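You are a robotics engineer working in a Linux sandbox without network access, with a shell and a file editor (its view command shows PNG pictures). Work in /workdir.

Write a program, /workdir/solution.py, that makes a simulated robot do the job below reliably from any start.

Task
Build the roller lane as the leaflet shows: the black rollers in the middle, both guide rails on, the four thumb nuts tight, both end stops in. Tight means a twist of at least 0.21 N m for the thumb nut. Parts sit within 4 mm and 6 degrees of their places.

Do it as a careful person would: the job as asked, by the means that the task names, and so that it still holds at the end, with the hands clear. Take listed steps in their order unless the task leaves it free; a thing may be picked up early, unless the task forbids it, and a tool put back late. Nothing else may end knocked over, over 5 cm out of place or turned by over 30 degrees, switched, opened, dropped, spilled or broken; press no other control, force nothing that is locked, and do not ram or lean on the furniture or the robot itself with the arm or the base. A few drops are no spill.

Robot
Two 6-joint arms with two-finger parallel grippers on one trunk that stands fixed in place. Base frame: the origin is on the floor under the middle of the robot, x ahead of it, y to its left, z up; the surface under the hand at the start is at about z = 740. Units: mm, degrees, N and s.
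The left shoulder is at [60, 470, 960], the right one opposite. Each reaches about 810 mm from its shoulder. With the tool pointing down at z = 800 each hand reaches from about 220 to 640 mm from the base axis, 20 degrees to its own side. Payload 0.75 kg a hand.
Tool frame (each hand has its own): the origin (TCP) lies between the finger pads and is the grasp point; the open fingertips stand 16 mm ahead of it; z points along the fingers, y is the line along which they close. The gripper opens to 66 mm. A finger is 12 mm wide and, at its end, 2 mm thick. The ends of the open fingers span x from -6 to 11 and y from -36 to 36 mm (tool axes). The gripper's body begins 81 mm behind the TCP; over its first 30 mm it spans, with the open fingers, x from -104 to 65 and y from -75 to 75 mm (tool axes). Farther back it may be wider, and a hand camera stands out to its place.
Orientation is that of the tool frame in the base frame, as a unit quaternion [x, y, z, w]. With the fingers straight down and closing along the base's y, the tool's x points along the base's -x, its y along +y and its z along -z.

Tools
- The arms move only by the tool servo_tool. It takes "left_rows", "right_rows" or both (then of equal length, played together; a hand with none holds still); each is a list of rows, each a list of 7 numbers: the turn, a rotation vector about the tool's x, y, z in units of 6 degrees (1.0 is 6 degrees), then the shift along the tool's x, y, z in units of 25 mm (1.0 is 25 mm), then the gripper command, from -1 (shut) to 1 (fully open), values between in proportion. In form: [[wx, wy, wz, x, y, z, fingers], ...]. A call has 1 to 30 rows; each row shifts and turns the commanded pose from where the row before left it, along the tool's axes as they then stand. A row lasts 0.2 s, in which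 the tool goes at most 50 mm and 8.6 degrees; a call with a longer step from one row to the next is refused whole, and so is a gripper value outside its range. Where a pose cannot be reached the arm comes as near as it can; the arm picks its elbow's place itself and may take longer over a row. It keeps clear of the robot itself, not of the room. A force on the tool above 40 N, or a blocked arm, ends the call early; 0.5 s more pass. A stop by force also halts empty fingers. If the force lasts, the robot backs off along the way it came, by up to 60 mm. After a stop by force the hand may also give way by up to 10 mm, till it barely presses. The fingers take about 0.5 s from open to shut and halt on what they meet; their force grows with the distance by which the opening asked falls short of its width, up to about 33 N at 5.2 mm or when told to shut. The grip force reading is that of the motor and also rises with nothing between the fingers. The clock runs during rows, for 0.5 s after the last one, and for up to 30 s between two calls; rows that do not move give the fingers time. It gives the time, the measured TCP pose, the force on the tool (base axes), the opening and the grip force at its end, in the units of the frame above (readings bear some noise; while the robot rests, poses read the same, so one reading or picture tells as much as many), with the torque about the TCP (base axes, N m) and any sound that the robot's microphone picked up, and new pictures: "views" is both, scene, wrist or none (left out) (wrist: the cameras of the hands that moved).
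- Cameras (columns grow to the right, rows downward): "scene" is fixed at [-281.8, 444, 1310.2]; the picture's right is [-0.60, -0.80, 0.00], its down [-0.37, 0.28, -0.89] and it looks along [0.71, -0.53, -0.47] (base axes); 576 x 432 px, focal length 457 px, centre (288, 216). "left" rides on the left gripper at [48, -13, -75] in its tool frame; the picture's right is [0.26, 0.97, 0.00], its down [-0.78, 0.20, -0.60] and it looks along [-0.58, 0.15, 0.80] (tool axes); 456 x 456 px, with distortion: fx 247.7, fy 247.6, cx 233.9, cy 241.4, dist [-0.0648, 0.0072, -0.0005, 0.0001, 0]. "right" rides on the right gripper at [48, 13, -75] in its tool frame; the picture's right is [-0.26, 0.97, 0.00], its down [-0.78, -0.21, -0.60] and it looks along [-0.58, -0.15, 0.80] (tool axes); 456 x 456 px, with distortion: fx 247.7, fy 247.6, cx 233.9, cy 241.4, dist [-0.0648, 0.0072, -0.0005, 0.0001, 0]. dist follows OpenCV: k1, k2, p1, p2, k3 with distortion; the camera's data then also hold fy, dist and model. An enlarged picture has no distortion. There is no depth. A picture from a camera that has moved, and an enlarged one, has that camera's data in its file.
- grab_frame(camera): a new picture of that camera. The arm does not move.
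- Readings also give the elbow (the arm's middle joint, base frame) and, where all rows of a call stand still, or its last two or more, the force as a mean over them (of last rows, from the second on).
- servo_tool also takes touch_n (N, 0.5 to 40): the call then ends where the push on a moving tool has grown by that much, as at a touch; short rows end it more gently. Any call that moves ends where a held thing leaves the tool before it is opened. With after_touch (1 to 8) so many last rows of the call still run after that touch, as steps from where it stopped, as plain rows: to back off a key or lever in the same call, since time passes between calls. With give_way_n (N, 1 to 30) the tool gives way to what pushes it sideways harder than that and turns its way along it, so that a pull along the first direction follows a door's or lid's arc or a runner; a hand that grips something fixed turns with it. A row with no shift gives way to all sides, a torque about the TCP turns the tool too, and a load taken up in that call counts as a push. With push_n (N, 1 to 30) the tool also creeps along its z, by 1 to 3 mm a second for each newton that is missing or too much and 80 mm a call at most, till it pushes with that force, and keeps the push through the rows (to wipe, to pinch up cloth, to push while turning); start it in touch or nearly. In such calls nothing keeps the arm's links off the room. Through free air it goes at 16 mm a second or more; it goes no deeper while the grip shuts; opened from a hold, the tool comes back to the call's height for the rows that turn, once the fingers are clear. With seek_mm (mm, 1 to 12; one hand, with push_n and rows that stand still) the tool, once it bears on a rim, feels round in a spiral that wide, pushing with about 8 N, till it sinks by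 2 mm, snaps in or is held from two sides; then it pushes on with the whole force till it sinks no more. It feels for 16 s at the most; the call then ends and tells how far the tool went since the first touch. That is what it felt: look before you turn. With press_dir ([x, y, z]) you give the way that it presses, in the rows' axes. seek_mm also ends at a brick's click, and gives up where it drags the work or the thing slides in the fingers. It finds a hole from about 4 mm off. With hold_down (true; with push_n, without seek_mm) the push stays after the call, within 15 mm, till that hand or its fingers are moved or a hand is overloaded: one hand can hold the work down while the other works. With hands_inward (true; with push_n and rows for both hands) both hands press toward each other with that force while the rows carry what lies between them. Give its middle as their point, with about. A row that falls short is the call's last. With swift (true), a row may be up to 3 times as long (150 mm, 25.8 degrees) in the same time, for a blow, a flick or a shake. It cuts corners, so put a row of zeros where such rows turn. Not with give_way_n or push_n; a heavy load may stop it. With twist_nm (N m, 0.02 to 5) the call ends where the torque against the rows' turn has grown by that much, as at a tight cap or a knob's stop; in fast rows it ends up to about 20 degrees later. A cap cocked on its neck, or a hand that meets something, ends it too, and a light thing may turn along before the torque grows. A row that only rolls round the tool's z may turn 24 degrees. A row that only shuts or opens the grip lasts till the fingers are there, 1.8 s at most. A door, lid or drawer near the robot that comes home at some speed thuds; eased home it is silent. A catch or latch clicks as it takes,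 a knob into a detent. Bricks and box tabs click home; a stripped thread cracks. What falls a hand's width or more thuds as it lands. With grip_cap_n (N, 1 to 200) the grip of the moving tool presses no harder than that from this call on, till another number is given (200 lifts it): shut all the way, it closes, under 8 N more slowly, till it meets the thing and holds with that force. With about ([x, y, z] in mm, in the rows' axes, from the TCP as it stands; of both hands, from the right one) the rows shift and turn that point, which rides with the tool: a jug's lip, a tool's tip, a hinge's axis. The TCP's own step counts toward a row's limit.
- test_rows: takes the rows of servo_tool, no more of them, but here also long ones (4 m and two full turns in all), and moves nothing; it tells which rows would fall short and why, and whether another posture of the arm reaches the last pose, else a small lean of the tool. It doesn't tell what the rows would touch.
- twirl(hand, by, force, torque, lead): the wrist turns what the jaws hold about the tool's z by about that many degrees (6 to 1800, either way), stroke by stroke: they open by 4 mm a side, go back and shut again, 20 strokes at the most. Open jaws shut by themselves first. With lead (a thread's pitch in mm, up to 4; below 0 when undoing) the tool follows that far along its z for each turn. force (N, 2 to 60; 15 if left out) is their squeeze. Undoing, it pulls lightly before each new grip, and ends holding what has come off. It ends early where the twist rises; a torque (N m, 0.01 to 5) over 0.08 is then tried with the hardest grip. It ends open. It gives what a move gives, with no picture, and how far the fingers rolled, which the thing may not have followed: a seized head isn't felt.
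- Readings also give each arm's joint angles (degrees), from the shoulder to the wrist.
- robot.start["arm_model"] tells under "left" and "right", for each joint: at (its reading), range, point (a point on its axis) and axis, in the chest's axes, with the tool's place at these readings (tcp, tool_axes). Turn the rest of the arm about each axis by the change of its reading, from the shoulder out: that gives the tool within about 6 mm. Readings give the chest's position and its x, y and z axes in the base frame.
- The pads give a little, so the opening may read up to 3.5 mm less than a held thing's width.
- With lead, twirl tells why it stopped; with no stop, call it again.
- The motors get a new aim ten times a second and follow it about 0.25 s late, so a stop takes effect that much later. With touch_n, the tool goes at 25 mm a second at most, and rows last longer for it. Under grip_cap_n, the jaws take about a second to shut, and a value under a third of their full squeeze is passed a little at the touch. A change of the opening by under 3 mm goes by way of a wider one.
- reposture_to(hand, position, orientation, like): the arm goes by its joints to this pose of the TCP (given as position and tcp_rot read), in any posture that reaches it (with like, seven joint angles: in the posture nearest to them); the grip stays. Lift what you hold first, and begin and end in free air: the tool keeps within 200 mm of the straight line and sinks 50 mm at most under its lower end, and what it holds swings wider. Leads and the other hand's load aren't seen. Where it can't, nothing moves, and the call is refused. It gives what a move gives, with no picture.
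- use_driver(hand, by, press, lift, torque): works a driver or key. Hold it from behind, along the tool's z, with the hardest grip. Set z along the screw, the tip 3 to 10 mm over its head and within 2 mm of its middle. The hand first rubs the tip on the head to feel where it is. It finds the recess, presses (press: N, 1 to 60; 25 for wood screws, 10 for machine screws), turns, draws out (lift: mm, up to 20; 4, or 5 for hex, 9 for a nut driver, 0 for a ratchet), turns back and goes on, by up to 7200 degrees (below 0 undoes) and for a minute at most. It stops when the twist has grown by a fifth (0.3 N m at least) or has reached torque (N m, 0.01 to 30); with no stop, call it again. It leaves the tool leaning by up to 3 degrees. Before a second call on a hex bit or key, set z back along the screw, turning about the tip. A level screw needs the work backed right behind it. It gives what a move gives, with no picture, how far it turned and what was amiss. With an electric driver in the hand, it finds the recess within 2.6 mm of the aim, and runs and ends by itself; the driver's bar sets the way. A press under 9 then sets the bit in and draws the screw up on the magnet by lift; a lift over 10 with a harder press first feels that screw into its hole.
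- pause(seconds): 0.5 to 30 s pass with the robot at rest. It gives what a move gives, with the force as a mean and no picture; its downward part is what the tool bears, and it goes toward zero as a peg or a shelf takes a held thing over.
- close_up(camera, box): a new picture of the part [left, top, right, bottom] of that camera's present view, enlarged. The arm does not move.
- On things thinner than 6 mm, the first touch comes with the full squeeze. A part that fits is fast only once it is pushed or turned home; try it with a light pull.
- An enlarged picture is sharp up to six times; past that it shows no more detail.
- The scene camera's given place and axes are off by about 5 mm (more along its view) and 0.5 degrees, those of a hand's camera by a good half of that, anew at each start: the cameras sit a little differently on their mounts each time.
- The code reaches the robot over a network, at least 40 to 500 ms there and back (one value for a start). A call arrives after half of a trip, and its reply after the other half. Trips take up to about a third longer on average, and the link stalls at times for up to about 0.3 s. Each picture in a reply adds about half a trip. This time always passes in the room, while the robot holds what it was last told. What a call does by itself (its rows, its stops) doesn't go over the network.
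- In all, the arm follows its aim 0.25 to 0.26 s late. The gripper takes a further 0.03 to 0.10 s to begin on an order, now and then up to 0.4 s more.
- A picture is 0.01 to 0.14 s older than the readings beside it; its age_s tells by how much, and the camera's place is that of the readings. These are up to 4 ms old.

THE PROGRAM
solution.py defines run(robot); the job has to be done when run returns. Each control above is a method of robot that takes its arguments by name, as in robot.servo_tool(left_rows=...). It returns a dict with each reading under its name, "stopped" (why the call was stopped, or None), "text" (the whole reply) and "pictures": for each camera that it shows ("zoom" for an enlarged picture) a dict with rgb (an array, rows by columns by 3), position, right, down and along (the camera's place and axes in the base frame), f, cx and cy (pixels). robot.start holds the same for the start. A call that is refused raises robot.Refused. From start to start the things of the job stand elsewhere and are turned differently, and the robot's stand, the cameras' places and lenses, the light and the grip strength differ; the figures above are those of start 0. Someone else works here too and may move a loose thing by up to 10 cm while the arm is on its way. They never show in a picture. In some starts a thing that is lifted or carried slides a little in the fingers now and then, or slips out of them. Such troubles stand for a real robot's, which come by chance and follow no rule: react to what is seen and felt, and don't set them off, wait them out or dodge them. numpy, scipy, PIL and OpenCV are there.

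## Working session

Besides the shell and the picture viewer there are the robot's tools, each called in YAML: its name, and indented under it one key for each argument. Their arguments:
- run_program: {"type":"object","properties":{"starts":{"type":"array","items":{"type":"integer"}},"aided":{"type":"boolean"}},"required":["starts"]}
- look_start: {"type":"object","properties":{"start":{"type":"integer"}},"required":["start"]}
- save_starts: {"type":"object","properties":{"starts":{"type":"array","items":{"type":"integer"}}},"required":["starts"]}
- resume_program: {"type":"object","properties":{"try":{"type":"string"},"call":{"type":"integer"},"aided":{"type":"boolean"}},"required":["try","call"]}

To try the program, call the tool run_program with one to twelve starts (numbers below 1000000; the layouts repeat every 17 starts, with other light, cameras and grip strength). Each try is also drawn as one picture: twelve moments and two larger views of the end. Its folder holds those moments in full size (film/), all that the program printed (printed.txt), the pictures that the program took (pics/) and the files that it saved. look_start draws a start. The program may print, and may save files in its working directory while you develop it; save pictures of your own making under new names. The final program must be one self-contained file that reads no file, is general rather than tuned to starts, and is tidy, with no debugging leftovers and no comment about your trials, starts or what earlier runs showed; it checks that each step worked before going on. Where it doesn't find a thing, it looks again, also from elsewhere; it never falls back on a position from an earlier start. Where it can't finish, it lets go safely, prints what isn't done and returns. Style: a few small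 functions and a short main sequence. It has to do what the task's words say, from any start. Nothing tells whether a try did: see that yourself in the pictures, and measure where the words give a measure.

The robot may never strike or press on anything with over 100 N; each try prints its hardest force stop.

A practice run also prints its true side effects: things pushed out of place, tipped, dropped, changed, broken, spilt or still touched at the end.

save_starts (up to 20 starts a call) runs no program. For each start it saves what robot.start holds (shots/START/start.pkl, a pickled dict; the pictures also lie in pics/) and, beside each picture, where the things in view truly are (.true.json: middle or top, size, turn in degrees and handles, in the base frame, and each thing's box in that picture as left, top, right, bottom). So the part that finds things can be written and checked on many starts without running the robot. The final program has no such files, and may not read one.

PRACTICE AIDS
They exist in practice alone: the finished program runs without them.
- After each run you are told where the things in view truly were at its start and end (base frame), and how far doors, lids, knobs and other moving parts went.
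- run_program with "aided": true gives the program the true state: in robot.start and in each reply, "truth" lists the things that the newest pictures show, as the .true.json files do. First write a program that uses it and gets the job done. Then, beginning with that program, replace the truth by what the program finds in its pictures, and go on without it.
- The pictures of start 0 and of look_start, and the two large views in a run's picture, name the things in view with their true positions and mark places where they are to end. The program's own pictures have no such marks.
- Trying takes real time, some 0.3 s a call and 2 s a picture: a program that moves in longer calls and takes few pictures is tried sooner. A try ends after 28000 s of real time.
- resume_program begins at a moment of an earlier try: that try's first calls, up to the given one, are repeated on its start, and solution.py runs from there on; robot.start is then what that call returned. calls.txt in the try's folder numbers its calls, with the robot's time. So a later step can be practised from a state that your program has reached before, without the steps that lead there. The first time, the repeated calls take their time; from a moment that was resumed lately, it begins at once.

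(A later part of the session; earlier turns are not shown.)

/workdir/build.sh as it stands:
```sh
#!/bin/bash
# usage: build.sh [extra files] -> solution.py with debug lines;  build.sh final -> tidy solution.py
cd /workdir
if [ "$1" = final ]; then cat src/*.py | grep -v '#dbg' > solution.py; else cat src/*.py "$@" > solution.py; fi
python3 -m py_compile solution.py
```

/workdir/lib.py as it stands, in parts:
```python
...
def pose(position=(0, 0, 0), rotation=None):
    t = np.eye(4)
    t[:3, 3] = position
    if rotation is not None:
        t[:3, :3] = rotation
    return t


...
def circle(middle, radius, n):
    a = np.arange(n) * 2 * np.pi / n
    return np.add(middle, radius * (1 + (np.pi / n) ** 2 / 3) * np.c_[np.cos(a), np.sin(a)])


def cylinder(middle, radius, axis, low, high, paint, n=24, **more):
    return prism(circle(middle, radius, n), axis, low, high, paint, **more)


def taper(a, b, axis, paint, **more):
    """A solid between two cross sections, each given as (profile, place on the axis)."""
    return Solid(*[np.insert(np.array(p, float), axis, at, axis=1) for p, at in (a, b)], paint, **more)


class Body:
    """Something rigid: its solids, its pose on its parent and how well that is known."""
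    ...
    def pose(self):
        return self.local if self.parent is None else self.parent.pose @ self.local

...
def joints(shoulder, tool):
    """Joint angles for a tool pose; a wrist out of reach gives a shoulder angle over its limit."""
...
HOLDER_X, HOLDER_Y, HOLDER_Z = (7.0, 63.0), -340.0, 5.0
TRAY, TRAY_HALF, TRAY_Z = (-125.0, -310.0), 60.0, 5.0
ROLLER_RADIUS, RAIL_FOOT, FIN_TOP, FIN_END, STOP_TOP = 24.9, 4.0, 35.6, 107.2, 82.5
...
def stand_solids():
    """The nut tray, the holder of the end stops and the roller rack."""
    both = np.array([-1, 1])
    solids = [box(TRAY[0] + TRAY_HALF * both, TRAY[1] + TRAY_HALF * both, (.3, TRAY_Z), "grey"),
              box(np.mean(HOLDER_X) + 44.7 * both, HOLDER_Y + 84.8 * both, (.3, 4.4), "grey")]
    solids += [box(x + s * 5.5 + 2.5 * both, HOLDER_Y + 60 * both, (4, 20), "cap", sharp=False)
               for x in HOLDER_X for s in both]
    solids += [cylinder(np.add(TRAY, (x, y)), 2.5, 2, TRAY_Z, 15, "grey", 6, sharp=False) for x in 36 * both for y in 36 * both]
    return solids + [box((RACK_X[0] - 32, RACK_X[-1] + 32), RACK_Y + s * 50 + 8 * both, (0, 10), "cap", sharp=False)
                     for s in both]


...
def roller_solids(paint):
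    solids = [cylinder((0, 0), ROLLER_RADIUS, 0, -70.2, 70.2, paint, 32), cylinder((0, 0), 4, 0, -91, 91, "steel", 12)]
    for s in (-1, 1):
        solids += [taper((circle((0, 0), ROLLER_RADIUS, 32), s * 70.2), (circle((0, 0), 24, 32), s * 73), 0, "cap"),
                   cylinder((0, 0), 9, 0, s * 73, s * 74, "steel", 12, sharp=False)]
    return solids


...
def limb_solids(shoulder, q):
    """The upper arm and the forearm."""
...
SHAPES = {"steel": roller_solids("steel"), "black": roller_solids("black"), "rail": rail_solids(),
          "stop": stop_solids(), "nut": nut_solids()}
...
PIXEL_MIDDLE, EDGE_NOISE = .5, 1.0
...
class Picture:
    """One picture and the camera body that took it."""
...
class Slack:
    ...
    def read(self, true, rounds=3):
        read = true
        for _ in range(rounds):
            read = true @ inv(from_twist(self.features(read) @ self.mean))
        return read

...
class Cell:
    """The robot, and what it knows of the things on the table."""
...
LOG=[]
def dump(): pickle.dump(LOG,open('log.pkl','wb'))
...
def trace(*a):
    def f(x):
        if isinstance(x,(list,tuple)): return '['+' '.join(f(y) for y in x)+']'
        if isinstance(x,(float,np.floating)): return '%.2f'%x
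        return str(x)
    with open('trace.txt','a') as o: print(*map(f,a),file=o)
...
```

```bash
cd /workdir && cat dev/tools.py dev/fake.py ov.py && ls runs | tail -20 && cat runs/016_start0/calls.txt | head -20
```

```text
import pickle, time, os
np.set_printoptions(precision=2, suppress=True, linewidth=170)
LOG=[]
def dump(): pickle.dump(LOG,open('log.pkl','wb'))
def down(yaw=0,lean=(0,0)):
    return Rotation.from_rotvec(np.radians([lean[1],-lean[0],0])).as_matrix()@turn(Z,yaw)@np.diag([-1.,1,-1])
def draw(e,scale=1.0,text=None):
    im=cv2.resize(e.picture.raw.astype(np.uint8),None,fx=scale,fy=scale,interpolation=cv2.INTER_CUBIC)
    err=e.error() if hasattr(e,'found') else np.zeros(len(e.pixels)); q=getattr(e,'quality',np.ones(len(err)))
    for p,r,w in zip(e.pixels,err,q):
        c=(0,255,0) if w>.3 and abs(r)<1 else (255,160,0) if w>.3 else (255,0,255)
        cv2.circle(im,tuple(np.round(((p+.5)*scale-.5)*8).astype(int)),8,c,-1,cv2.LINE_AA,3)
    if text: cv2.putText(im,text,(3,14),0,.45,(0,255,255),1,cv2.LINE_AA)
    return im
def sheet(ims,name,cols=4):
    h=max(i.shape[0] for i in ims); w=max(i.shape[1] for i in ims)
    W=np.zeros((h*((len(ims)+cols-1)//cols),w*cols,3),np.uint8)
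    for j,i in enumerate(ims): W[j//cols*h:j//cols*h+i.shape[0],j%cols*w:j%cols*w+i.shape[1]]=i
    cv2.imwrite(name,W[:,:,::-1])
def campose(c):
    R=np.c_[c['right'],c['down'],c['along']]; u,_,v=np.linalg.svd(R); return pose(c['position'],u@v)

SHEET=[]; NOW=[0]
def show(edges,tag):
    for e in edges: SHEET.append(cv2.resize(draw(e,text=tag+' %.2f %d'%agreement([e])+' #%d'%NOW[0]),None,fx=1,fy=1))
def trace(*a):
    def f(x):
        if isinstance(x,(list,tuple)): return '['+' '.join(f(y) for y in x)+']'
        if isinstance(x,(float,np.floating)): return '%.2f'%x
        return str(x)
    with open('trace.txt','a') as o: print(*map(f,a),file=o)
def truth_of(cell,name,near):
    name={'steel':'roller','black':'roller'}.get(name,name)
    T=[t for t in getattr(cell,'last_truth',[]) if name in t['name']]
    if not T: return None
    t=min(T,key=lambda t:np.linalg.norm(np.array(t['centre'])-near)); return t['centre'],t['yaw'],t.get('tilt')
_call=Cell.call
def call(self,tool,**a):
    r=_call(self,tool,**a); self.n=NOW[0]=getattr(self,'n',0)+1
    if r.get('truth') and r.get('pictures'):
        if getattr(self,'truth_n',-9)!=self.n-1: self.last_truth=[]
        self.last_truth=self.last_truth+r['truth']; self.truth_n=self.n
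    self.last=r
    if r.get('stopped'): trace('   STOP',self.n,tool,r['stopped'])
    if 'sound' in r.get('text',''): trace('   SOUND',self.n,[l for l in r['text'].split('\n') if 'sound' in l])
    return r
Cell.call=call
def save_sheets():
    for k,i in enumerate(SHEET): cv2.imwrite(f'ov_{k:03d}.jpg',i[:,:,::-1],[cv2.IMWRITE_JPEG_QUALITY,88])
Cell.n=0
def error_of(cell,part):
    """estimate minus truth of the part's centre, lane offset removed"""
    if not getattr(cell,'last_truth',None): return ''
    c=apply(part.pose,{'rail':[0,0,18],'stop':[0,0,41.5],'nut':[0,0,9.4]}.get(part.kind,[0,0,0]))
    T=cell.robot.start['truth']; R=[t for t in T if 'roller' in t['name']]
    r1=min(R,key=lambda t:t['centre'][0])['centre']; C=np.array([r1[0]+167,r1[1]-335,740.])
    c=apply(inv(cell.frame.pose),c)+C; t=truth_of(cell,part.kind,c)
    return '' if t is None else ['err',c-t[0],'true',np.array(t[0])-C,t[1],t[2]]
def report(cell):
    for p in cell.on(None): trace('   know',p.kind,apply(inv(cell.frame.pose),p.position),to_twist(p.pose)[3:],error_of(cell,p))
_run=run
def run(robot):
    t=time.process_time()
    try: _run(robot)
    except Exception:
        import traceback; trace('CRASH',traceback.format_exc()); print('CRASH')
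    finally: trace('END calls',NOW[0],'cpu',time.process_time()-t); save_sheets()
# kinematic stand-in robot, for catching plain errors before a real run
import sys,pickle,json,numpy as np,importlib.util,os
os.environ['OMP_NUM_THREADS']='1'
spec=importlib.util.spec_from_file_location('sol','/workdir/solution.py'); S=importlib.util.module_from_spec(spec); spec.loader.exec_module(S)
S.FRICTION[:]=0; S.SAG[:]=0; S.holds=lambda *a:True
def find_station(cell):
    truth=cell.robot.start['truth']; pose,turn,Z=S.pose,S.turn,S.Z
    r1=min((t for t in truth if 'roller' in t['name']),key=lambda t:t['centre'][0])['centre']
    cell.frame.local=pose([r1[0]+167,r1[1]-335,740.])
    for t in truth:
        c=np.array(t['centre']); R=turn(Z,t['yaw']); n=t['name']
        if 'roller' in n: k,T=('steel' if 'steel' in n else 'black'),pose(c,turn(Z,90))
        elif 'rail' in n: k,T='rail',pose(c-[0,0,18],R)
        elif 'stop' in n: k,T='stop',pose(c-[0,0,41],turn(Z,90))
        elif 'nut' in n: k,T='nut',pose(c-[0,0,9],R)
        else: continue
        cell.add(k,T,None if k in ('nut','rail') else cell.frame)
    for a in cell.arms: S.park(a)
    for arm in cell.arms:
        S.look_at(arm, S.apply(cell.frame.pose, [[0, arm.side * 110, 60]]), 330,65); S.park(arm)
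S.find_station=find_station; S.sort_rollers=lambda c:None
S.confirm=lambda *a:[]; S.locate=lambda *a:True; S.sight=lambda *a:None; S.show=lambda *a:None; S.error_of=lambda *a:''
def stroke(w,h,l,**k):
    arm=w.arm; S.slide(arm,w.pose(h,w.first)); w.n=getattr(w,'n',0)+1; return .1 if h>0 else .5
S.Wrench.stroke=stroke
class Fake:
    class Refused(Exception): pass
    def __init__(s,n):
        s.start=pickle.load(open(f'/workdir/shots/{n}/start.pkl','rb')); T={}
        for c in ('scene','left','right'):
            for t in json.load(open(f'/workdir/shots/{n}/pics/000_{c}.true.json'))['things']: T[(t['name'],tuple(t['centre']))]=t
        s.start['truth']=list(T.values()); s.n=0
        s.T={h:S.pose(s.start[h+'_position'],S.Rotation.from_quat(s.start[h+'_tcp_rot']).as_matrix()) for h in('left','right')}; s.op={'left':66,'right':66}
    def reply(s):
        r={'stopped':None,'text':''}; s.n+=1
        for h,sg in(('left',1),('right',-1)):
            q=S.joints(np.array([60,470.*sg,960]),s.T[h])*[-sg,1,1,-sg,1,-sg]; held=getattr(CELL[0],h).held if CELL else None
            r.update({h+'_position':s.T[h][:3,3].copy(),h+'_tcp_rot':S.Rotation.from_matrix(s.T[h][:3,:3]).as_quat(),h+'_joint angles':np.insert(q,2,0),h+'_opening':max(s.op[h],S.KINDS[held.kind].thickness if held else 0),h+'_wrist_force':[0,0,0],h+'_ft_torque':[0,0,0],h+'_finger_force':0})
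        return r
    def servo_tool(s,**a):
        for h in('left','right'):
            R=a.get(h+'_rows',[]); assert len(R)<=30
            for r in R:
                assert np.linalg.norm(r[:3])*6<=8.6 and np.linalg.norm(r[3:6])*25<=50,r
                s.T[h]=s.T[h]@S.from_twist(np.r_[np.array(r[3:6])*25,np.array(r[:3])*6]); s.op[h]=33*(r[6]+1)
        return s.reply()
    def twirl(s,**a): return s.reply()
    pause=twirl
    def grab_frame(s,camera,**a):
        d=dict(s.start['pictures'][camera]); return {'stopped':None,'text':'','pictures':{camera:d,'zoom':d}}
    close_up=grab_frame
CELL=[]; init=S.Cell.__init__
def i2(s,r): CELL.clear(); init(s,r); CELL.append(s)
S.Cell.__init__=i2
if __name__=='__main__':
    for n in sys.argv[1:]:
        os.makedirs(f'/tmp/fake/{n}',exist_ok=True); os.chdir(f'/tmp/fake/{n}'); open('trace.txt','w')
        f=Fake(int(n)); print(n,end=' '); S.run(f); sys.stdout.flush()
import sys; from mont import mont
d=sys.argv[1]; mont('/tmp/m.png',[f'runs/{d}/ov_{int(k):03d}.jpg' for k in sys.argv[4:]],int(sys.argv[2]),float(sys.argv[3]))
008_start1
008_start3
009_start11
009_start4
009_start7
009_start9
010_start1
011_start0
012_start0
013_start0
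014_start0
014_start1
014_start13
014_start8
015_start1
015_start8
016_start0
016_start13
016_start8
017_start8
1 9.4 s servo_tool
2 13.1 s servo_tool
3 13.2 s grab_frame
4 18.5 s servo_tool
5 19.7 s servo_tool
6 19.8 s grab_frame
7 25.2 s servo_tool
8 28.7 s servo_tool
9 29.9 s servo_tool
10 30.0 s grab_frame
11 35.1 s servo_tool
12 37.5 s servo_tool
13 37.7 s grab_frame
14 40.8 s servo_tool
15 42.7 s servo_tool
16 42.8 s grab_frame
17 43.0 s grab_frame
18 72.7 s servo_tool
19 77.1 s servo_tool
20 77.2 s grab_frame
```

```bash
cd /workdir && cut -c1-200 runs/016_start0/trace.txt | grep -v candidate | head -150; ls runs/016_start0 | head -20
```

```text
align 0.84 [2.69 3.69]
align 0.88 [4.20 2.14]
travel left 15 0.00 [ 0.44 -0.96  0.24 -1.03 -0.28  0.72]
travel right 14 0.00 [-0.42 -0.68  0.09  0.66 -0.33 -0.55]
align 0.93 [6.38 0.57]
travel left 15 0.00 [-0.02 -0.04 -0.11 -0.33  0.09 -0.06]
align 0.80 [0.69 0.09]
travel left 15 0.00 [ 0.22 -0.93  0.6  -1.04 -0.48  0.83]
travel right 13 0.00 [-0.23  0.   -0.    0.14  0.03 -0.33]
align 0.75 [1.38 0.33]
travel right 13 0.00 [-0.14 -0.58 -0.24  0.5  -0.18 -0.28]
travel left 8 0.00 [ 0.29 -0.5   0.45 -0.67 -0.18  0.32]
dark [-0.14 -0.18  0.99  0.97]
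travel left 9 0.00 [-0.   -0.1   0.34 -0.22 -0.2   0.17]
travel right 6 0.00 [-0.15 -0.84 -0.07  0.37 -0.41 -0.28]
   know rail [-146.17   39.82   -0.1 ] [-1.34 -1.8  87.77] [err [ 1.2  -0.26 -0.11] true [-148.   40.   18.] -93.00 0]
   know rail [-228.24 -105.34   -0.23] [ -0.49  -0.66 -89.65] [err [ 2.73 -1.1  -0.23] true [-231. -104.   18.] -90.00 0]
   know nut [-143.02 -312.74    4.86] [-0.   -0.15 60.01] [err [ 4.96 -0.75 -0.74] true [-148. -312.   15.] -176.00 0]
   know nut [-144.91 -263.57    4.57] [ 0.05 -0.19 -0.04] [err [ 5.06 -0.58 -1.03] true [-150. -263.   15.] -93.00 0]
   know nut [-140.57 -198.26   -1.01] [ 0.13 -0.15 -0.1 ] [err [ 4.4  -0.28 -0.61] true [-145. -198.    9.] 61.00 0]
   know nut [-200.38 -408.92   -0.48] [-0.21 -0.15  6.13] [err [ 5.59 -0.89 -0.08] true [-206. -408.    9.] -155.00 0]
MOVE left steel [329.89 282.02 771.  ] -> notch [ 0.  37.5 54.5] cost 3.19 grip 5.00 -15.00 tilt 16.00 call 17
travel right 6 0.00 [-0.41 -0.68  1.17  0.81 -0.63 -0.79]
travel left 18 0.00 [-0.23 -0.23 -0.48 -0.4   0.11 -0.04]
sight steel [-0.16  0.14  0.1   0.06 -0.19  0.13] [0.71 89] [err [-0.14 -0.16  0.1 ] true [-167.  335.   31.] -180.00 90]
sight steel [ 0.11  0.05  0.14  0.02 -0.07 -0.08] [0.63 68] [err [-0.2  -0.05  0.24] true [-167.  335.   31.] -180.00 90]
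gripped steel [ 0.49 -0.01  0.39 -0.22 -0.45  0.17] 48.60
travel left 24 0.00 [-0.06  0.68 -0.22 -0.04  0.43 -0.26]
travel right 19 0.00 [ 0.25  0.14 -0.17 -0.36 -0.1   0.62]
locate steel [ 0.82 -0.36 -1.67  0.1   0.17  0.36] [[0.88 73] [0.85 95] [0.66 80]]
in hand [err [-0.27  1.01  0.87] true [-3. 36. 87.] -92.00 89]
   down 39.5 h 40.3 lag -0.3 stalls 0 [-0.54  1.11 -0.54  0.94]
   down 37.0 h 39.0 lag 0.8 stalls 0 [1.34 2.92 1.34 2.38]
   down 34.5 h 38.1 lag 2.0 stalls 0 [-0.23  1.96 -0.23  2.52]
   down 32.0 h 36.9 lag 3.5 stalls 0 [-0.21  0.91 -0.22  1.25]
   down 29.5 h 36.5 lag 4.9 stalls 0 [-0.79  0.04 -0.79  0.34]
   down 27.0 h 33.8 lag 6.0 stalls 0 [-0.41 -0.3  -0.41  0.04]
   down 24.5 h 31.7 lag 6.0 stalls 0 [ 0.82  0.41  0.81 -0.77]
   down 22.0 h 29.4 lag 6.0 stalls 0 [ 0.1  -1.32  0.1  -1.24]
   down 19.5 h 25.3 lag 6.0 stalls 0 [ 0.43 -1.5   0.43 -1.1 ]
   down 17.0 h 25.2 lag 5.8 stalls 0 [-0.59  0.77 -0.59  0.77]
   down 14.5 h 23.1 lag 6.0 stalls 0 [-0.71  0.96 -0.71  0.6 ]
   down 12.0 h 17.2 lag 6.0 stalls 0 [ 0.38 -0.42  0.38 -0.7 ]
   down 9.5 h 16.9 lag 5.2 stalls 0 [ 0.28 -0.04  0.28 -0.68]
   down 7.0 h 14.9 lag 6.0 stalls 0 [ 0.27  0.34  0.26 -0.28]
   down 4.5 h 9.0 lag 6.0 stalls 0 [ 1.02 -1.4   1.01 -0.27]
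   down 2.0 h 9.9 lag 6.0 stalls 0 [-1.49  0.46 -1.49  0.72]
   down -0.5 h 7.1 lag 6.0 stalls 0 [-0.83  0.87 -0.84  0.87]
   down -3.0 h 2.0 lag 6.0 stalls 0 [ 1.25 -0.21  1.24 -1.07]
   down -5.5 h 1.1 lag 6.0 stalls 0 [ 0.49 -0.23  0.49  0.07]
   down -8.0 h 1.0 lag 6.0 stalls 0 [-0.02 -0.09 -0.02  0.16]
locate steel [0.14 0.53 0.72 0.46 0.32 0.11] [[0.72 60] [0.67 52] [0.41 96]]
  hunted [-1.94  3.61 -1.55 -1.4  -5.02 -4.09] [[0.50 82] [0.13 54] [0.40 88]]
  hunted [ -0.29 -19.87 -57.26 -28.59   6.2   -5.93] [[0.04 45] [0.00 7] [0.09 47]]
PLACED notch 0.62 0.27 0.34 [err [-0.14  0.19  1.34] true [ 0. 37. 54.] -90.00 90]
MOVE right steel [496.75 -15.79 795.34] -> steel roller 1 [   0.  -112.5   54.5] cost 0.57 grip 5.00 -15.00 tilt 0.00 call 65
travel left 31 0.00 [-0.14 -0.6  -0.11 -0.82  0.09  0.6 ]
travel right 18 0.00 [ 0.06  0.35 -0.71  0.12  0.42 -0.04]
sight steel [ 0.06  0.35 -0.83 -0.04 -0.01 -0.22] [0.63 101] [err [-0.19 -0.38  0.65] true [ 0. 37. 54.] -90.00 90]
sight steel [-0.35  0.83 -0.16  0.05 -0.47 -0.43] [0.76 75] [err [ 0.16 -1.22  0.73] true [ 0. 37. 54.] -90.00 90]
gripped steel [ 1.46 -1.27 -2.61 -0.08 -0.14  0.31] 48.80
   STOP 89 servo_tool stopped in row 7 (right hand): the force on the tool passed its limit at 40 N (the readings are from after the stop); the commanded pose is now the measured one
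TROUBLE the right hand was stopped call 89
MOVE right steel [492.31 -22.11 823.27] -> steel roller 1 [   0.  -112.5   54.5] cost 0.00 grip 4.28 -14.86 tilt 0.00 call 90
travel right 12 0.00 [-0.25 -0.41  0.79  0.05 -0.72  0.23]
travel left 22 0.00 [-0.02  0.39 -0.6   0.58  0.79 -1.14]
locate steel [ 1.46 -0.28 -2.48  0.12  6.43 -0.45] [[0.58 69] [0.30 130] [0.54 57]]
  hunted [ -3.56  -0.04 -29.86  -1.18  -9.5    2.02] [[0.05 99] [0.18 104] [0.04 72]]
  hunted [ -5.15  -0.27 -41.55   1.69 -12.06 -10.52] [[0.03 96] [0.06 108] [0.15 74]]
TROUBLE the steel is not seen in the fingers call 95
MOVE right steel [ 491.69 -170.78  867.45] -> steel roller 1 [   0.  -112.5   54.5] cost 0.00 grip 5.21 -14.72 tilt 0.00 call 96
travel left 22 0.00 [ 0.04 -0.08 -0.07 -1.21 -0.06  0.69]
travel right 4 0.00 [-0.13 -0.18  0.55  0.35 -0.57 -0.05]
travel left 22 0.00 [-0.19  0.29 -0.05  0.3   0.16 -0.52]
locate steel [ 1.35  0.03 -2.12  0.12  5.61 -0.56] [[0.59 68] [0.25 124] [0.45 55]]
  hunted [ -6.25  -1.95 -26.85  -1.51  -8.38   2.31] [[0.07 90] [0.20 107] [0.03 63]]
  hunted [ -9.65   1.8  -28.2    5.97 -25.92 -14.04] [[0.00 94] [0.09 112] [0.04 45]]
TROUBLE the steel is not seen in the fingers call 102
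MOVE right steel [ 491.07 -168.57  867.03] -> steel roller 1 [   0.  -112.5   54.5] cost 0.00 grip 5.33 -14.69 tilt 0.00 call 103
travel left 22 0.00 [-0.16 -0.41  0.29 -1.04 -0.48  0.5 ]
travel right 4 0.00 [-0.01 -0.56  0.9   0.32 -0.55 -0.04]
travel left 22 0.00 [-0.3   0.6  -0.63  0.44  0.25 -0.91]
locate steel [ 1.63  0.18 -1.62  0.02  5.44 -0.59] [[0.58 65] [0.29 119] [0.57 54]]
  hunted [ -0.08  -0.6  -18.13   2.97  -4.44   1.16] [[0.31 96] [0.24 107] [0.19 59]]
  hunted [ -3.17   3.48 -36.45   2.51  -8.3  -13.57] [[0.01 76] [0.05 94] [0.21 70]]
TROUBLE the steel is not seen in the fingers call 109
MOVE right steel [ 489.26 -169.93  868.86] -> steel roller 1 [   0.  -112.5   54.5] cost 0.00 grip 5.34 -14.71 tilt 0.00 call 110
travel left 22 0.00 [-0.01 -0.02 -0.31 -1.29 -0.11  0.75]
travel right 4 0.00 [ 0.   -0.43  0.85  0.31 -0.53 -0.12]
travel left 22 0.00 [-0.09  0.68 -0.78  0.54  0.65 -0.89]
locate steel [ 1.85  0.4  -1.54  0.1   5.45 -0.64] [[0.55 67] [0.26 119] [0.60 60]]
  hunted [-0.04 -2.35 -9.98  4.94  6.12  2.07] [[0.34 65] [0.35 107] [0.39 70]]
  hunted [ -7.27  -2.16 -38.06  -7.48 -11.4  -18.52] [[0.00 82] [0.04 113] [0.09 75]]
TROUBLE the steel is not seen in the fingers call 116
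MOVE right steel [ 493.9  -166.96  834.7 ] -> notch [   0.  -112.5   54.5] cost 0.00 grip 5.59 -14.67 tilt 0.00 call 116
travel left 22 0.00 [-0.12 -0.41  0.28 -1.19 -0.53  0.34]
travel right 3 0.00 [-0.09 -0.12  1.11  0.19 -0.71 -0.11]
travel left 22 0.00 [-0.39  0.57 -0.45  0.64  0.23 -1.09]
locate steel [ 1.95  0.2  -0.12 -0.2   3.97 -0.82] [[0.57 67] [0.14 116] [0.56 52]]
  hunted [ 0.48  0.55 -6.11  4.28  8.55 -0.28] [[0.97 60] [0.75 113] [0.39 70]]
  hunted [  7.68  -3.45 -30.41 -15.85 -14.3   15.75] [[0.05 129] [0.06 99] [0.09 91]]
in hand [err [ 0.98  0.36 -0.35] true [  -5. -116.   86.] -71.00 99]
   down 39.5 h 41.4 lag -0.9 stalls 0 [-0.53 -1.13 -0.54 -1.28]
   down 37.0 h 38.5 lag 0.6 stalls 0 [ 0.44 -1.    0.44 -1.11]
   down 34.5 h 37.2 lag 1.5 stalls 0 [ 0.23 -0.23  0.23 -0.01]
   down 32.0 h 34.9 lag 2.7 stalls 0 [0.1  0.56 0.1  0.4 ]
   down 29.5 h 30.9 lag 2.9 stalls 0 [-0.18  0.9  -0.18  0.71]
   down 27.0 h 30.0 lag 1.4 stalls 0 [-1.47 -0.42 -1.47  0.08]
   down 24.5 h 24.9 lag 2.9 stalls 0 [ 0.68 -0.29  0.68  0.14]
   down 22.0 h 23.5 lag 0.4 stalls 0 [ 0.71  0.06  0.71 -0.16]
   down 19.5 h 22.3 lag 1.5 stalls 0 [-0.52 -0.58 -0.52 -0.84]
   down 17.0 h 20.1 lag 2.8 stalls 0 [-0.44 -0.7  -0.44 -0.98]
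   down 14.5 h 18.4 lag 3.1 stalls 0 [-0.15 -0.49 -0.15 -0.78]
   down 12.0 h 13.0 lag 3.9 stalls 0 [0.32 0.75 0.32 1.08]
   down 9.5 h 12.3 lag 1.0 stalls 0 [-0.81 -0.42 -0.81  0.26]
   down 7.0 h 9.4 lag 2.5 stalls 0 [ 0.38 -0.56  0.38 -0.21]
   down 4.5 h 5.9 lag 2.5 stalls 0 [ 0.19 -0.18  0.19 -0.2 ]
   down 2.0 h 4.3 lag 2.5 stalls 0 [ 0.29  0.36  0.29 -0.06]
   down -0.5 h 2.4 lag 2.5 stalls 0 [ 0.15 -0.22  0.15 -0.67]
   down -3.0 h -0.1 lag 2.5 stalls 0 [ 0.27 -0.02  0.27 -0.47]
locate steel [ 0.88  0.23  0.2   0.06 -0.14 -0.6 ] [[0.78 51] [0.66 73] [0.60 95]]
  hunted [ 1.67 -3.87  1.46 -2.31 -1.12 -4.43] [[0.56 55] [0.20 74] [0.51 92]]
  hunted [ -3.9  -26.22  -1.26  12.9  -18.17   1.1 ] [[0.09 81] [0.07 107] [0.07 75]]
PLACED notch 1.47 -0.58 0.62 [err [0.12 0.27 0.7 ] true [  -1. -113.   54.] -90.00 90]
travel left 22 0.00 [-0.02 -0.32  0.09 -1.08 -0.53  0.45]
travel right 31 0.00 [-0.68 -1.67  0.89  0.91 -0.79 -1.41]
END calls 151 cpu 90.74
calls.txt
film
film.png
ov_000.jpg
ov_001.jpg
ov_002.jpg
ov_003.jpg
ov_004.jpg
ov_005.jpg
ov_006.jpg
ov_007.jpg
ov_008.jpg
ov_009.jpg
ov_010.jpg
ov_011.jpg
ov_012.jpg
ov_013.jpg
ov_014.jpg
ov_015.jpg
ov_016.jpg
```

```bash
cd /workdir && python3 ov.py 016_start0 3 1.0 9 10 11 17 18 19
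```

```text
(no output)
```

View /tmp/m.png

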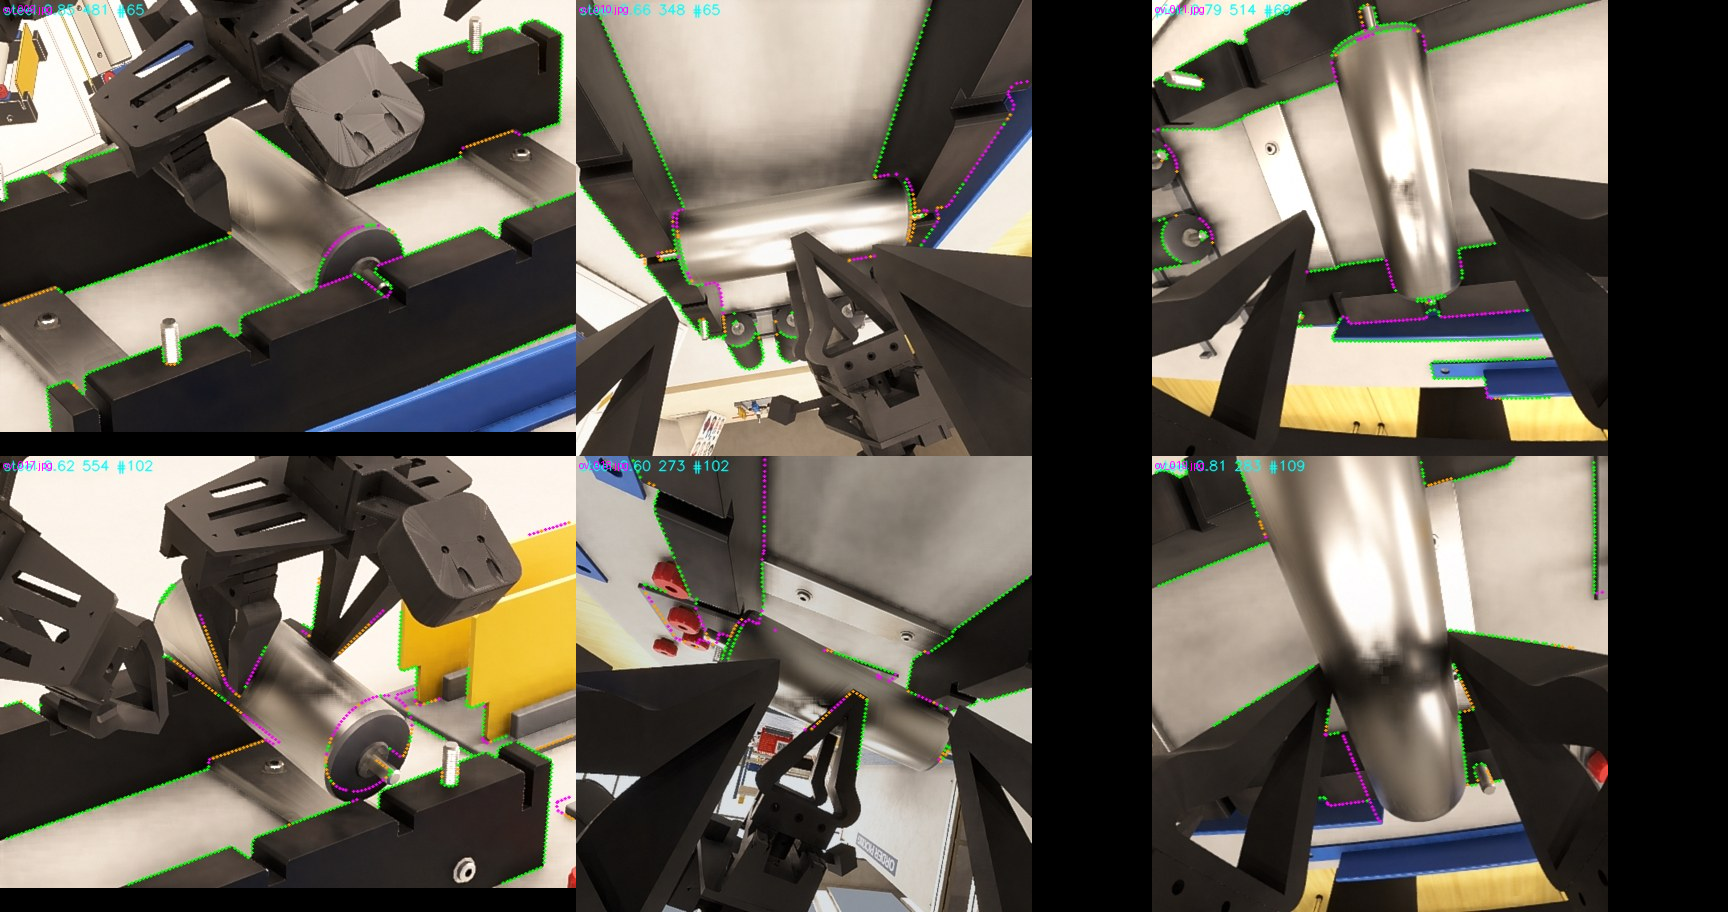

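```bash
cd /workdir && python3 -c "
import cv2,numpy as np
a=cv2.imread('runs/016_start0/ov_009.jpg')[200:320,290:430]; b=cv2.imread('runs/016_start0/ov_010.jpg')[180:300,70:210]; c=cv2.imread('runs/016_start0/ov_010.jpg')[150:270,260:400]
cv2.imwrite('/tmp/m.png',cv2.resize(np.hstack([a,b,c]),None,fx=3.6,fy=3.6,interpolation=cv2.INTER_CUBIC))"; ls runs/016_start0/pics | head -60 | tr '\n' ' '
```

```text
000_left.json 000_left.png 000_right.json 000_right.png 000_scene.json 000_scene.png 004_scene.json 004_scene.png 008_left.json 008_left.png 013_right.json 013_right.png 017_left.json 017_left.png 021_left.json 021_left.png 022_right.json 022_right.png 026_left.json 026_left.png 031_left.json 031_left.png 040_left.json 040_left.png 041_zoom.json 041_zoom.png 042_zoom.json 042_zoom.png 077_left.json 077_left.png 078_zoom.json 078_zoom.png 079_zoom.json 079_zoom.png 084_right.json 084_right.png 093_right.json 093_right.png 112_right.json 112_right.png 113_zoom.json 113_zoom.png 114_zoom.json 114_zoom.png 121_right.json 121_right.png 122_zoom.json 122_zoom.png 123_zoom.json 123_zoom.png 129_right.json 129_right.png 130_zoom.json 130_zoom.png 131_zoom.json 131_zoom.png 138_right.json 138_right.png 139_zoom.json 139_zoom.png 
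```

View /tmp/m.png

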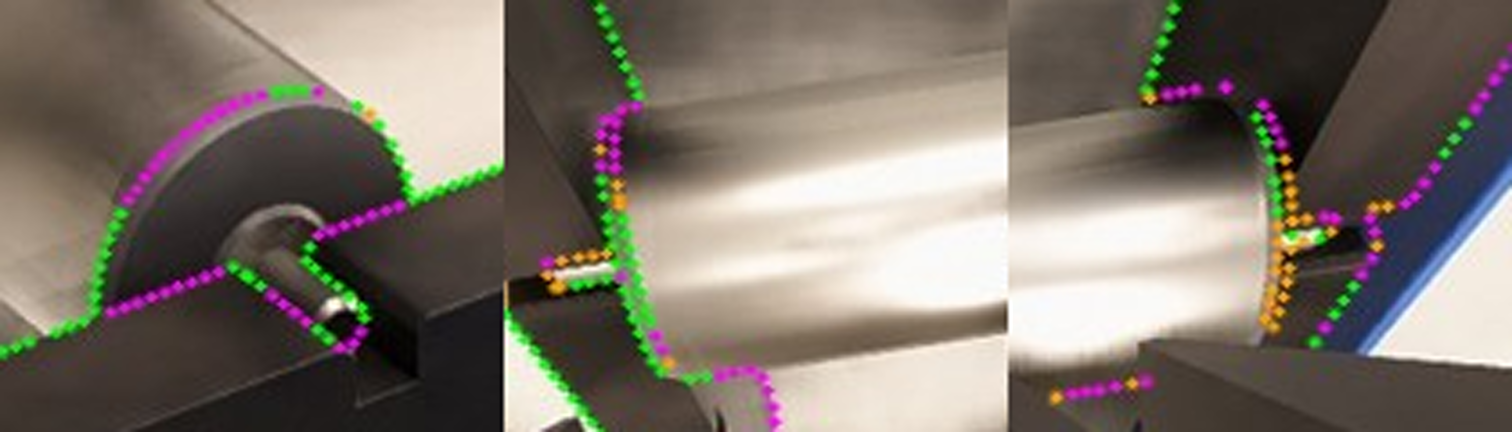

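```bash
cd /workdir && python3 - <<'E'
import re
p='src/b_model.py'; s=open(p).read()
s=s.replace("TRAY, TRAY_HALF, TRAY_Z = (-125.0, -310.0)","TRAY, TRAY_HALF, TRAY_Z = (-130.0, -310.0)")
s=s.replace("np.mean(HOLDER_X) + 44.7 * both","np.mean(HOLDER_X) + 49.5 * both")
s=s.replace("""    solids = [cylinder((0, 0), ROLLER_RADIUS, 0, -70.2, 70.2, paint, 32), cylinder((0, 0), 4, 0, -91, 91, "steel", 12)]
    for s in (-1, 1):
        solids += [taper((circle((0, 0), ROLLER_RADIUS, 32), s * 70.2), (circle((0, 0), 24, 32), s * 73), 0, "cap"),
                   cylinder((0, 0), 9, 0, s * 73, s * 74, "steel", 12, sharp=False)]""",
"""    solids = [cylinder((0, 0), ROLLER_RADIUS, 0, -72, 72, paint, 32), cylinder((0, 0), 4, 0, -91, 91, "steel", 12)]
    for s in (-1, 1):
        solids += [cylinder((0, 0), 23.5, 0, s * 72, s * 73, "cap", 32),
                   cylinder((0, 0), 9, 0, s * 73, s * 74, "steel", 12, sharp=False)]""")
open(p,'w').write(s)
p='dev/tools.py'; s=open(p).read()
s=s.replace("""    self.last=r
""","""    self.last=r
    if 'left_position' in r:
        LOG.append(dict(n=self.n,tool=tool,t=r.get('t'),stopped=r.get('stopped'),args={k:v for k,v in a.items() if 'rows' not in k},
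            **{x.name:dict(rows=len(a.get(x.name+'_rows',[])),c=joints(x.shoulder,x.command),q=x.q.copy(),qi=joints(x.shoulder,x.read),target=x.target.copy(),F=x.force.copy(),M=x.torque.copy(),
               held=x.held.kind if x.held else None,op=x.opening,width=x.width,pose=x.pose.copy(),shoulder=x.shoulder) for x in self.arms}))
""")
s=s.replace("finally: trace(","finally: dump(); trace(")
s+='''
def state_of(cell):
    names={id(cell.frame):'frame',id(cell.left.tool):'left',id(cell.right.tool):'right'}
    return dict(frame=cell.frame.local.copy(),scene=(cell.scene_camera.local.copy(),cell.scene_camera.cov),
        arms={a.name:dict(tool=a.tool.local.copy(),cov=a.tool.cov.copy(),camera=a.camera.local.copy(),opening=a.opening,q=a.q.copy(),read=a.read.copy(),mean=a.slack.mean.copy(),scov=a.slack.cov.copy(),held=cell.parts.index(a.held) if a.held in cell.parts else None) for a in cell.arms},
        parts=[(p.kind,p.local.copy(),names.get(id(p.parent)),p.cov) for p in cell.parts],built={s.name:cell.parts.index(p) for s,p in cell.built.items()})
def snap(cell,pictures,part,tag,**more):
    who=lambda p:'scene' if p.camera is cell.scene_camera else 'left' if p.camera is cell.left.camera else 'right'
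    pics=[dict(who=who(p),png=cv2.imencode('.png',p.raw.astype(np.uint8))[1],f=p.scale[0],fy=p.scale[1],cx=p.centre[0]+PIXEL_MIDDLE,cy=p.centre[1]+PIXEL_MIDDLE,dist=p.dist) for p in pictures]
    T=cell.robot.start.get('truth')
    pickle.dump(dict(state=state_of(cell),pics=pics,part=cell.parts.index(part) if part in cell.parts else None,truth=getattr(cell,'last_truth',None),start_truth=T,**more),open('snap_%04d_%s.pkl'%(cell.n,tag),'wb'))
_locate=locate
def locate(cell,pictures,part,doubt,*a,**k):
    snap(cell,pictures,part,'locate',doubt=doubt); return _locate(cell,pictures,part,doubt,*a,**k)
_confirm=confirm
def confirm(cell,pictures,parts,*a,**k):
    snap(cell,pictures,parts[0] if parts else None,'confirm',parts=[cell.parts.index(p) for p in parts]); return _confirm(cell,pictures,parts,*a,**k)
'''
open(p,'w').write(s)
E
cat > dev/unsnap.py <<'E'
import sys,pickle,os; os.environ['OMP_NUM_THREADS']='1'; sys.path.insert(0,'/workdir')
import numpy as np,cv2,lib as S
S.trace=lambda *a:None
class Stub:
    start=pickle.load(open('/workdir/shots/0/start.pkl','rb'))
def load(f):
    d=pickle.load(open(f,'rb')); st=d['state']; r=Stub(); r.start=dict(Stub.start,truth=d['start_truth']); cell=S.Cell(r); cell.last_truth=d['truth']
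    cell.frame.local=st['frame']; cell.scene_camera.local,cell.scene_camera.cov=st['scene']
    par={'frame':cell.frame,'left':cell.left.tool,'right':cell.right.tool,None:None}
    for k,l,p,c in st['parts']: cell.parts.append(S.Body(S.SHAPES[k],l,par[p],c,k))
    for a in cell.arms:
        s=st['arms'][a.name]; a.tool.local,a.tool.cov,a.camera.local,a.opening,a.q,a.read=s['tool'],s['cov'],s['camera'],s['opening'],s['q'],s['read']
        a.slack.mean,a.slack.cov,a.slack.at=s['mean'],s['scov'],s['read']; a.held=None if s['held'] is None else cell.parts[s['held']]; a.target=a.aim=a.q; a.width=a.opening
        for side,fg in zip((-1,1),a.fingers): fg.local=S.pose([0,side*a.opening/2,0])
        a.limbs.solids=S.limb_solids(a.shoulder,a.q)
    cell.built={s:cell.parts[st['built'][s.name]] for s in S.SEATS if s.name in st['built']}
    cams={'scene':cell.scene_camera,'left':cell.left.camera,'right':cell.right.camera}
    pics=[S.Picture(dict(p,rgb=cv2.imdecode(p['png'],1)),cams[p['who']]) for p in d['pics']]
    return cell,pics,(None if d['part'] is None else cell.parts[d['part']]),d
E
./build.sh dev/tools.py && cp solution.py lib.py
```

```text
(no output)
```

run_program:
  starts: [0,8,13,12]
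  aided: true

```text
start 0: the program ran to its end; ended at 579 s after 291 calls; force stops 5, the hardest at 45 N; side effects: none; picture: runs/018_start0/film.png
truly, at the start (base frame, mm): short steel roller middle [328.0, 285.0, 771.0], turned -180.0 degrees; short rubber roller middle [484.0, 285.0, 771.0], turned -180.0 degrees; short rubber roller middle [562.0, 285.0, 771.0], turned -180.0 degrees; short steel roller middle [406.0, 285.0, 771.0], turned -180.0 degrees; guide rail middle [264.0, -154.0, 758.0], turned -90.0 degrees; guide rail middle [347.0, -10.0, 758.0], turned -93.0 degrees; end stop middle [502.0, -390.0, 786.0], turned 0.0 degrees; end stop middle [558.0, -390.0, 786.0], turned 0.0 degrees; thumb nut middle [350.0, -248.0, 749.0], turned 61.0 degrees; thumb nut middle [345.0, -313.0, 755.0], turned -93.0 degrees; thumb nut middle [347.0, -362.0, 755.0], turned -176.0 degrees; thumb nut middle [289.0, -458.0, 749.0], turned -155.0 degrees
truly, at the end (base frame, mm): short steel roller middle [493.0, -163.0, 794.0], turned -90.0 degrees; short rubber roller middle [495.0, -87.0, 794.0], turned -90.0 degrees; short rubber roller middle [562.0, 285.0, 771.0], turned -180.0 degrees; short steel roller middle [406.0, 285.0, 771.0], turned -180.0 degrees; guide rail middle [264.0, -154.0, 758.0], turned -90.0 degrees; guide rail middle [347.0, -10.0, 758.0], turned -93.0 degrees; end stop middle [502.0, -390.0, 786.0], turned 0.0 degrees; end stop middle [558.0, -390.0, 786.0], turned 0.0 degrees; thumb nut middle [350.0, -248.0, 749.0], turned 61.0 degrees; thumb nut middle [345.0, -313.0, 755.0], turned -93.0 degrees; thumb nut middle [347.0, -362.0, 755.0], turned -176.0 degrees; thumb nut middle [289.0, -458.0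, 749.0], turned -155.0 degrees
Stopped: the black does not sit right
Not done: black roller 2, black roller 3, steel roller 4, far guide rail, near guide rail, far right thumb nut, near right thumb nut, far left thumb nut, near left thumb nut, left end stop, right end stop

start 8: the program ran to its end; ended at 336 s after 143 calls; force stops 3, the hardest at 41 N; side effects: track roller is still touched; track roller does not stay where it was left; picture: runs/018_start8/film.png
truly, at the start (base frame, mm): short steel roller middle [378.0, 335.0, 771.0], turned 180.0 degrees; short rubber roller middle [534.0, 335.0, 771.0], turned 180.0 degrees; short rubber roller middle [612.0, 335.0, 771.0], turned 180.0 degrees; short steel roller middle [456.0, 335.0, 771.0], turned 180.0 degrees; guide rail middle [324.0, -85.0, 758.0], turned 95.0 degrees; guide rail middle [387.0, -27.0, 758.0], turned -90.0 degrees; end stop middle [552.0, -340.0, 786.0], turned 0.0 degrees; end stop middle [608.0, -340.0, 786.0], turned 0.0 degrees; thumb nut middle [461.0, -490.0, 749.0], turned 139.0 degrees; thumb nut middle [415.0, -322.0, 755.0], turned 114.0 degrees; thumb nut middle [489.0, -427.0, 749.0], turned 82.0 degrees; thumb nut middle [514.0, -203.0, 749.0], turned 3.0 degrees
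truly, at the end (base frame, mm): short steel roller middle [550.0, -112.0, 825.0], turned -90.0 degrees; short rubber roller middle [534.0, 335.0, 771.0], turned 180.0 degrees; short rubber roller middle [612.0, 335.0, 771.0], turned 180.0 degrees; short steel roller middle [456.0, 335.0, 771.0], turned 180.0 degrees; guide rail middle [324.0, -85.0, 758.0], turned 95.0 degrees; guide rail middle [387.0, -27.0, 758.0], turned -90.0 degrees; end stop middle [552.0, -340.0, 786.0], turned 0.0 degrees; end stop middle [608.0, -340.0, 786.0], turned 0.0 degrees; thumb nut middle [461.0, -490.0, 749.0], turned 139.0 degrees; thumb nut middle [415.0, -322.0, 755.0], turned 114.0 degrees; thumb nut middle [489.0, -427.0, 749.0], turned 82.0 degrees; thumb nut middle [514.0, -203.0, 749.0], turned 3.0 degrees; leaflet middle [785.0, -78.0, 873.0], turned -98.0 degrees
Stopped: the steel is not seen in the fingers
Stopped: the steel is not seen in the fingers
Not done: steel roller 1, black roller 2, black roller 3, steel roller 4, far guide rail, near guide rail, far right thumb nut, near right thumb nut, far left thumb nut, near left thumb nut, left end stop, right end stop

start 13: the program ran to its end; ended at 429 s after 200 calls; force stops 7, the hardest at 40 N; side effects: track roller is still touched; picture: runs/018_start13/film.png
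truly, at the start (base frame, mm): short steel roller middle [428.0, 385.0, 771.0], turned 180.0 degrees; short rubber roller middle [584.0, 385.0, 771.0], turned 180.0 degrees; short rubber roller middle [662.0, 385.0, 771.0], turned 180.0 degrees; short steel roller middle [506.0, 385.0, 771.0], turned 180.0 degrees; guide rail middle [380.0, 90.0, 758.0], turned -80.0 degrees; guide rail middle [463.0, 103.0, 758.0], turned 89.0 degrees; end stop middle [602.0, -290.0, 786.0], turned 0.0 degrees; end stop middle [658.0, -290.0, 786.0], turned 0.0 degrees; thumb nut middle [412.0, -405.0, 749.0], turned -35.0 degrees; thumb nut middle [448.0, -164.0, 749.0], turned -17.0 degrees; thumb nut middle [386.0, -159.0, 749.0], turned 87.0 degrees; thumb nut middle [594.0, 69.0, 749.0], turned 63.0 degrees
truly, at the end (base frame, mm): short steel roller middle [598.0, -62.0, 819.0], turned -90.0 degrees; short rubber roller middle [584.0, 385.0, 771.0], turned 180.0 degrees; short rubber roller middle [662.0, 385.0, 771.0], turned 180.0 degrees; short steel roller middle [506.0, 385.0, 771.0], turned 180.0 degrees; guide rail middle [380.0, 90.0, 758.0], turned -80.0 degrees; guide rail middle [463.0, 103.0, 758.0], turned 89.0 degrees; end stop middle [602.0, -290.0, 786.0], turned 0.0 degrees; end stop middle [658.0, -290.0, 786.0], turned 0.0 degrees; thumb nut middle [412.0, -405.0, 749.0], turned -35.0 degrees; thumb nut middle [448.0, -164.0, 749.0], turned -17.0 degrees; thumb nut middle [386.0, -159.0, 749.0], turned 87.0 degrees; leaflet middle [864.0, 28.0, 873.0], turned -96.0 degrees
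Stopped: the right arm was stopped on its way
Stopped: the steel is not seen in the fingers
Not done: steel roller 1, black roller 2, black roller 3, steel roller 4, far guide rail, near guide rail, far right thumb nut, near right thumb nut, far left thumb nut, near left thumb nut, left end stop, right end stop

start 12: the program ran to its end; ended at 763 s after 387 calls; force stops 1, the hardest at 46 N; side effects: track nut is still touched; picture: runs/018_start12/film.png
truly, at the start (base frame, mm): short steel roller middle [278.0, 335.0, 771.0], turned -180.0 degrees; short rubber roller middle [434.0, 335.0, 771.0], turned -180.0 degrees; short rubber roller middle [512.0, 335.0, 771.0], turned -180.0 degrees; short steel roller middle [356.0, 335.0, 771.0], turned -180.0 degrees; guide rail middle [236.0, 5.0, 758.0], turned -86.0 degrees; guide rail middle [298.0, 39.0, 758.0], turned -90.0 degrees; end stop middle [452.0, -340.0, 786.0], turned 0.0 degrees; end stop middle [508.0, -340.0, 786.0], turned 0.0 degrees; thumb nut middle [281.0, -201.0, 749.0], turned 89.0 degrees; thumb nut middle [461.0, -27.0, 749.0], turned -153.0 degrees; thumb nut middle [346.0, -435.0, 749.0], turned -132.0 degrees; thumb nut middle [398.0, -210.0, 749.0], turned 89.0 degrees; leaflet middle [716.0, -118.0, 873.0], turned -99.0 degrees
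truly, at the end (base frame, mm): short steel roller middle [445.0, -112.0, 794.0], turned -90.0 degrees; short rubber roller middle [444.0, -37.0, 794.0], turned -90.0 degrees; short rubber roller middle [446.0, 38.0, 794.0], turned -90.0 degrees; short steel roller middle [446.0, 112.0, 794.0], turned 90.0 degrees; guide rail middle [356.0, -1.0, 818.0], turned -90.0 degrees; guide rail middle [534.0, -1.0, 818.0], turned -90.0 degrees; end stop middle [452.0, -340.0, 786.0], turned 0.0 degrees; end stop middle [508.0, -340.0, 786.0], turned 0.0 degrees; thumb nut middle [281.0, -201.0, 749.0], turned 89.0 degrees; thumb nut middle [284.0, -103.0, 765.0], turned -45.0 degrees; leaflet middle [716.0, -118.0, 873.0], turned -99.0 degrees
Stopped: the nut has slid in the fingers
Stopped: no free way for the left arm
Not done: far right thumb nut, near right thumb nut, far left thumb nut, near left thumb nut, left end stop, right end stop
```

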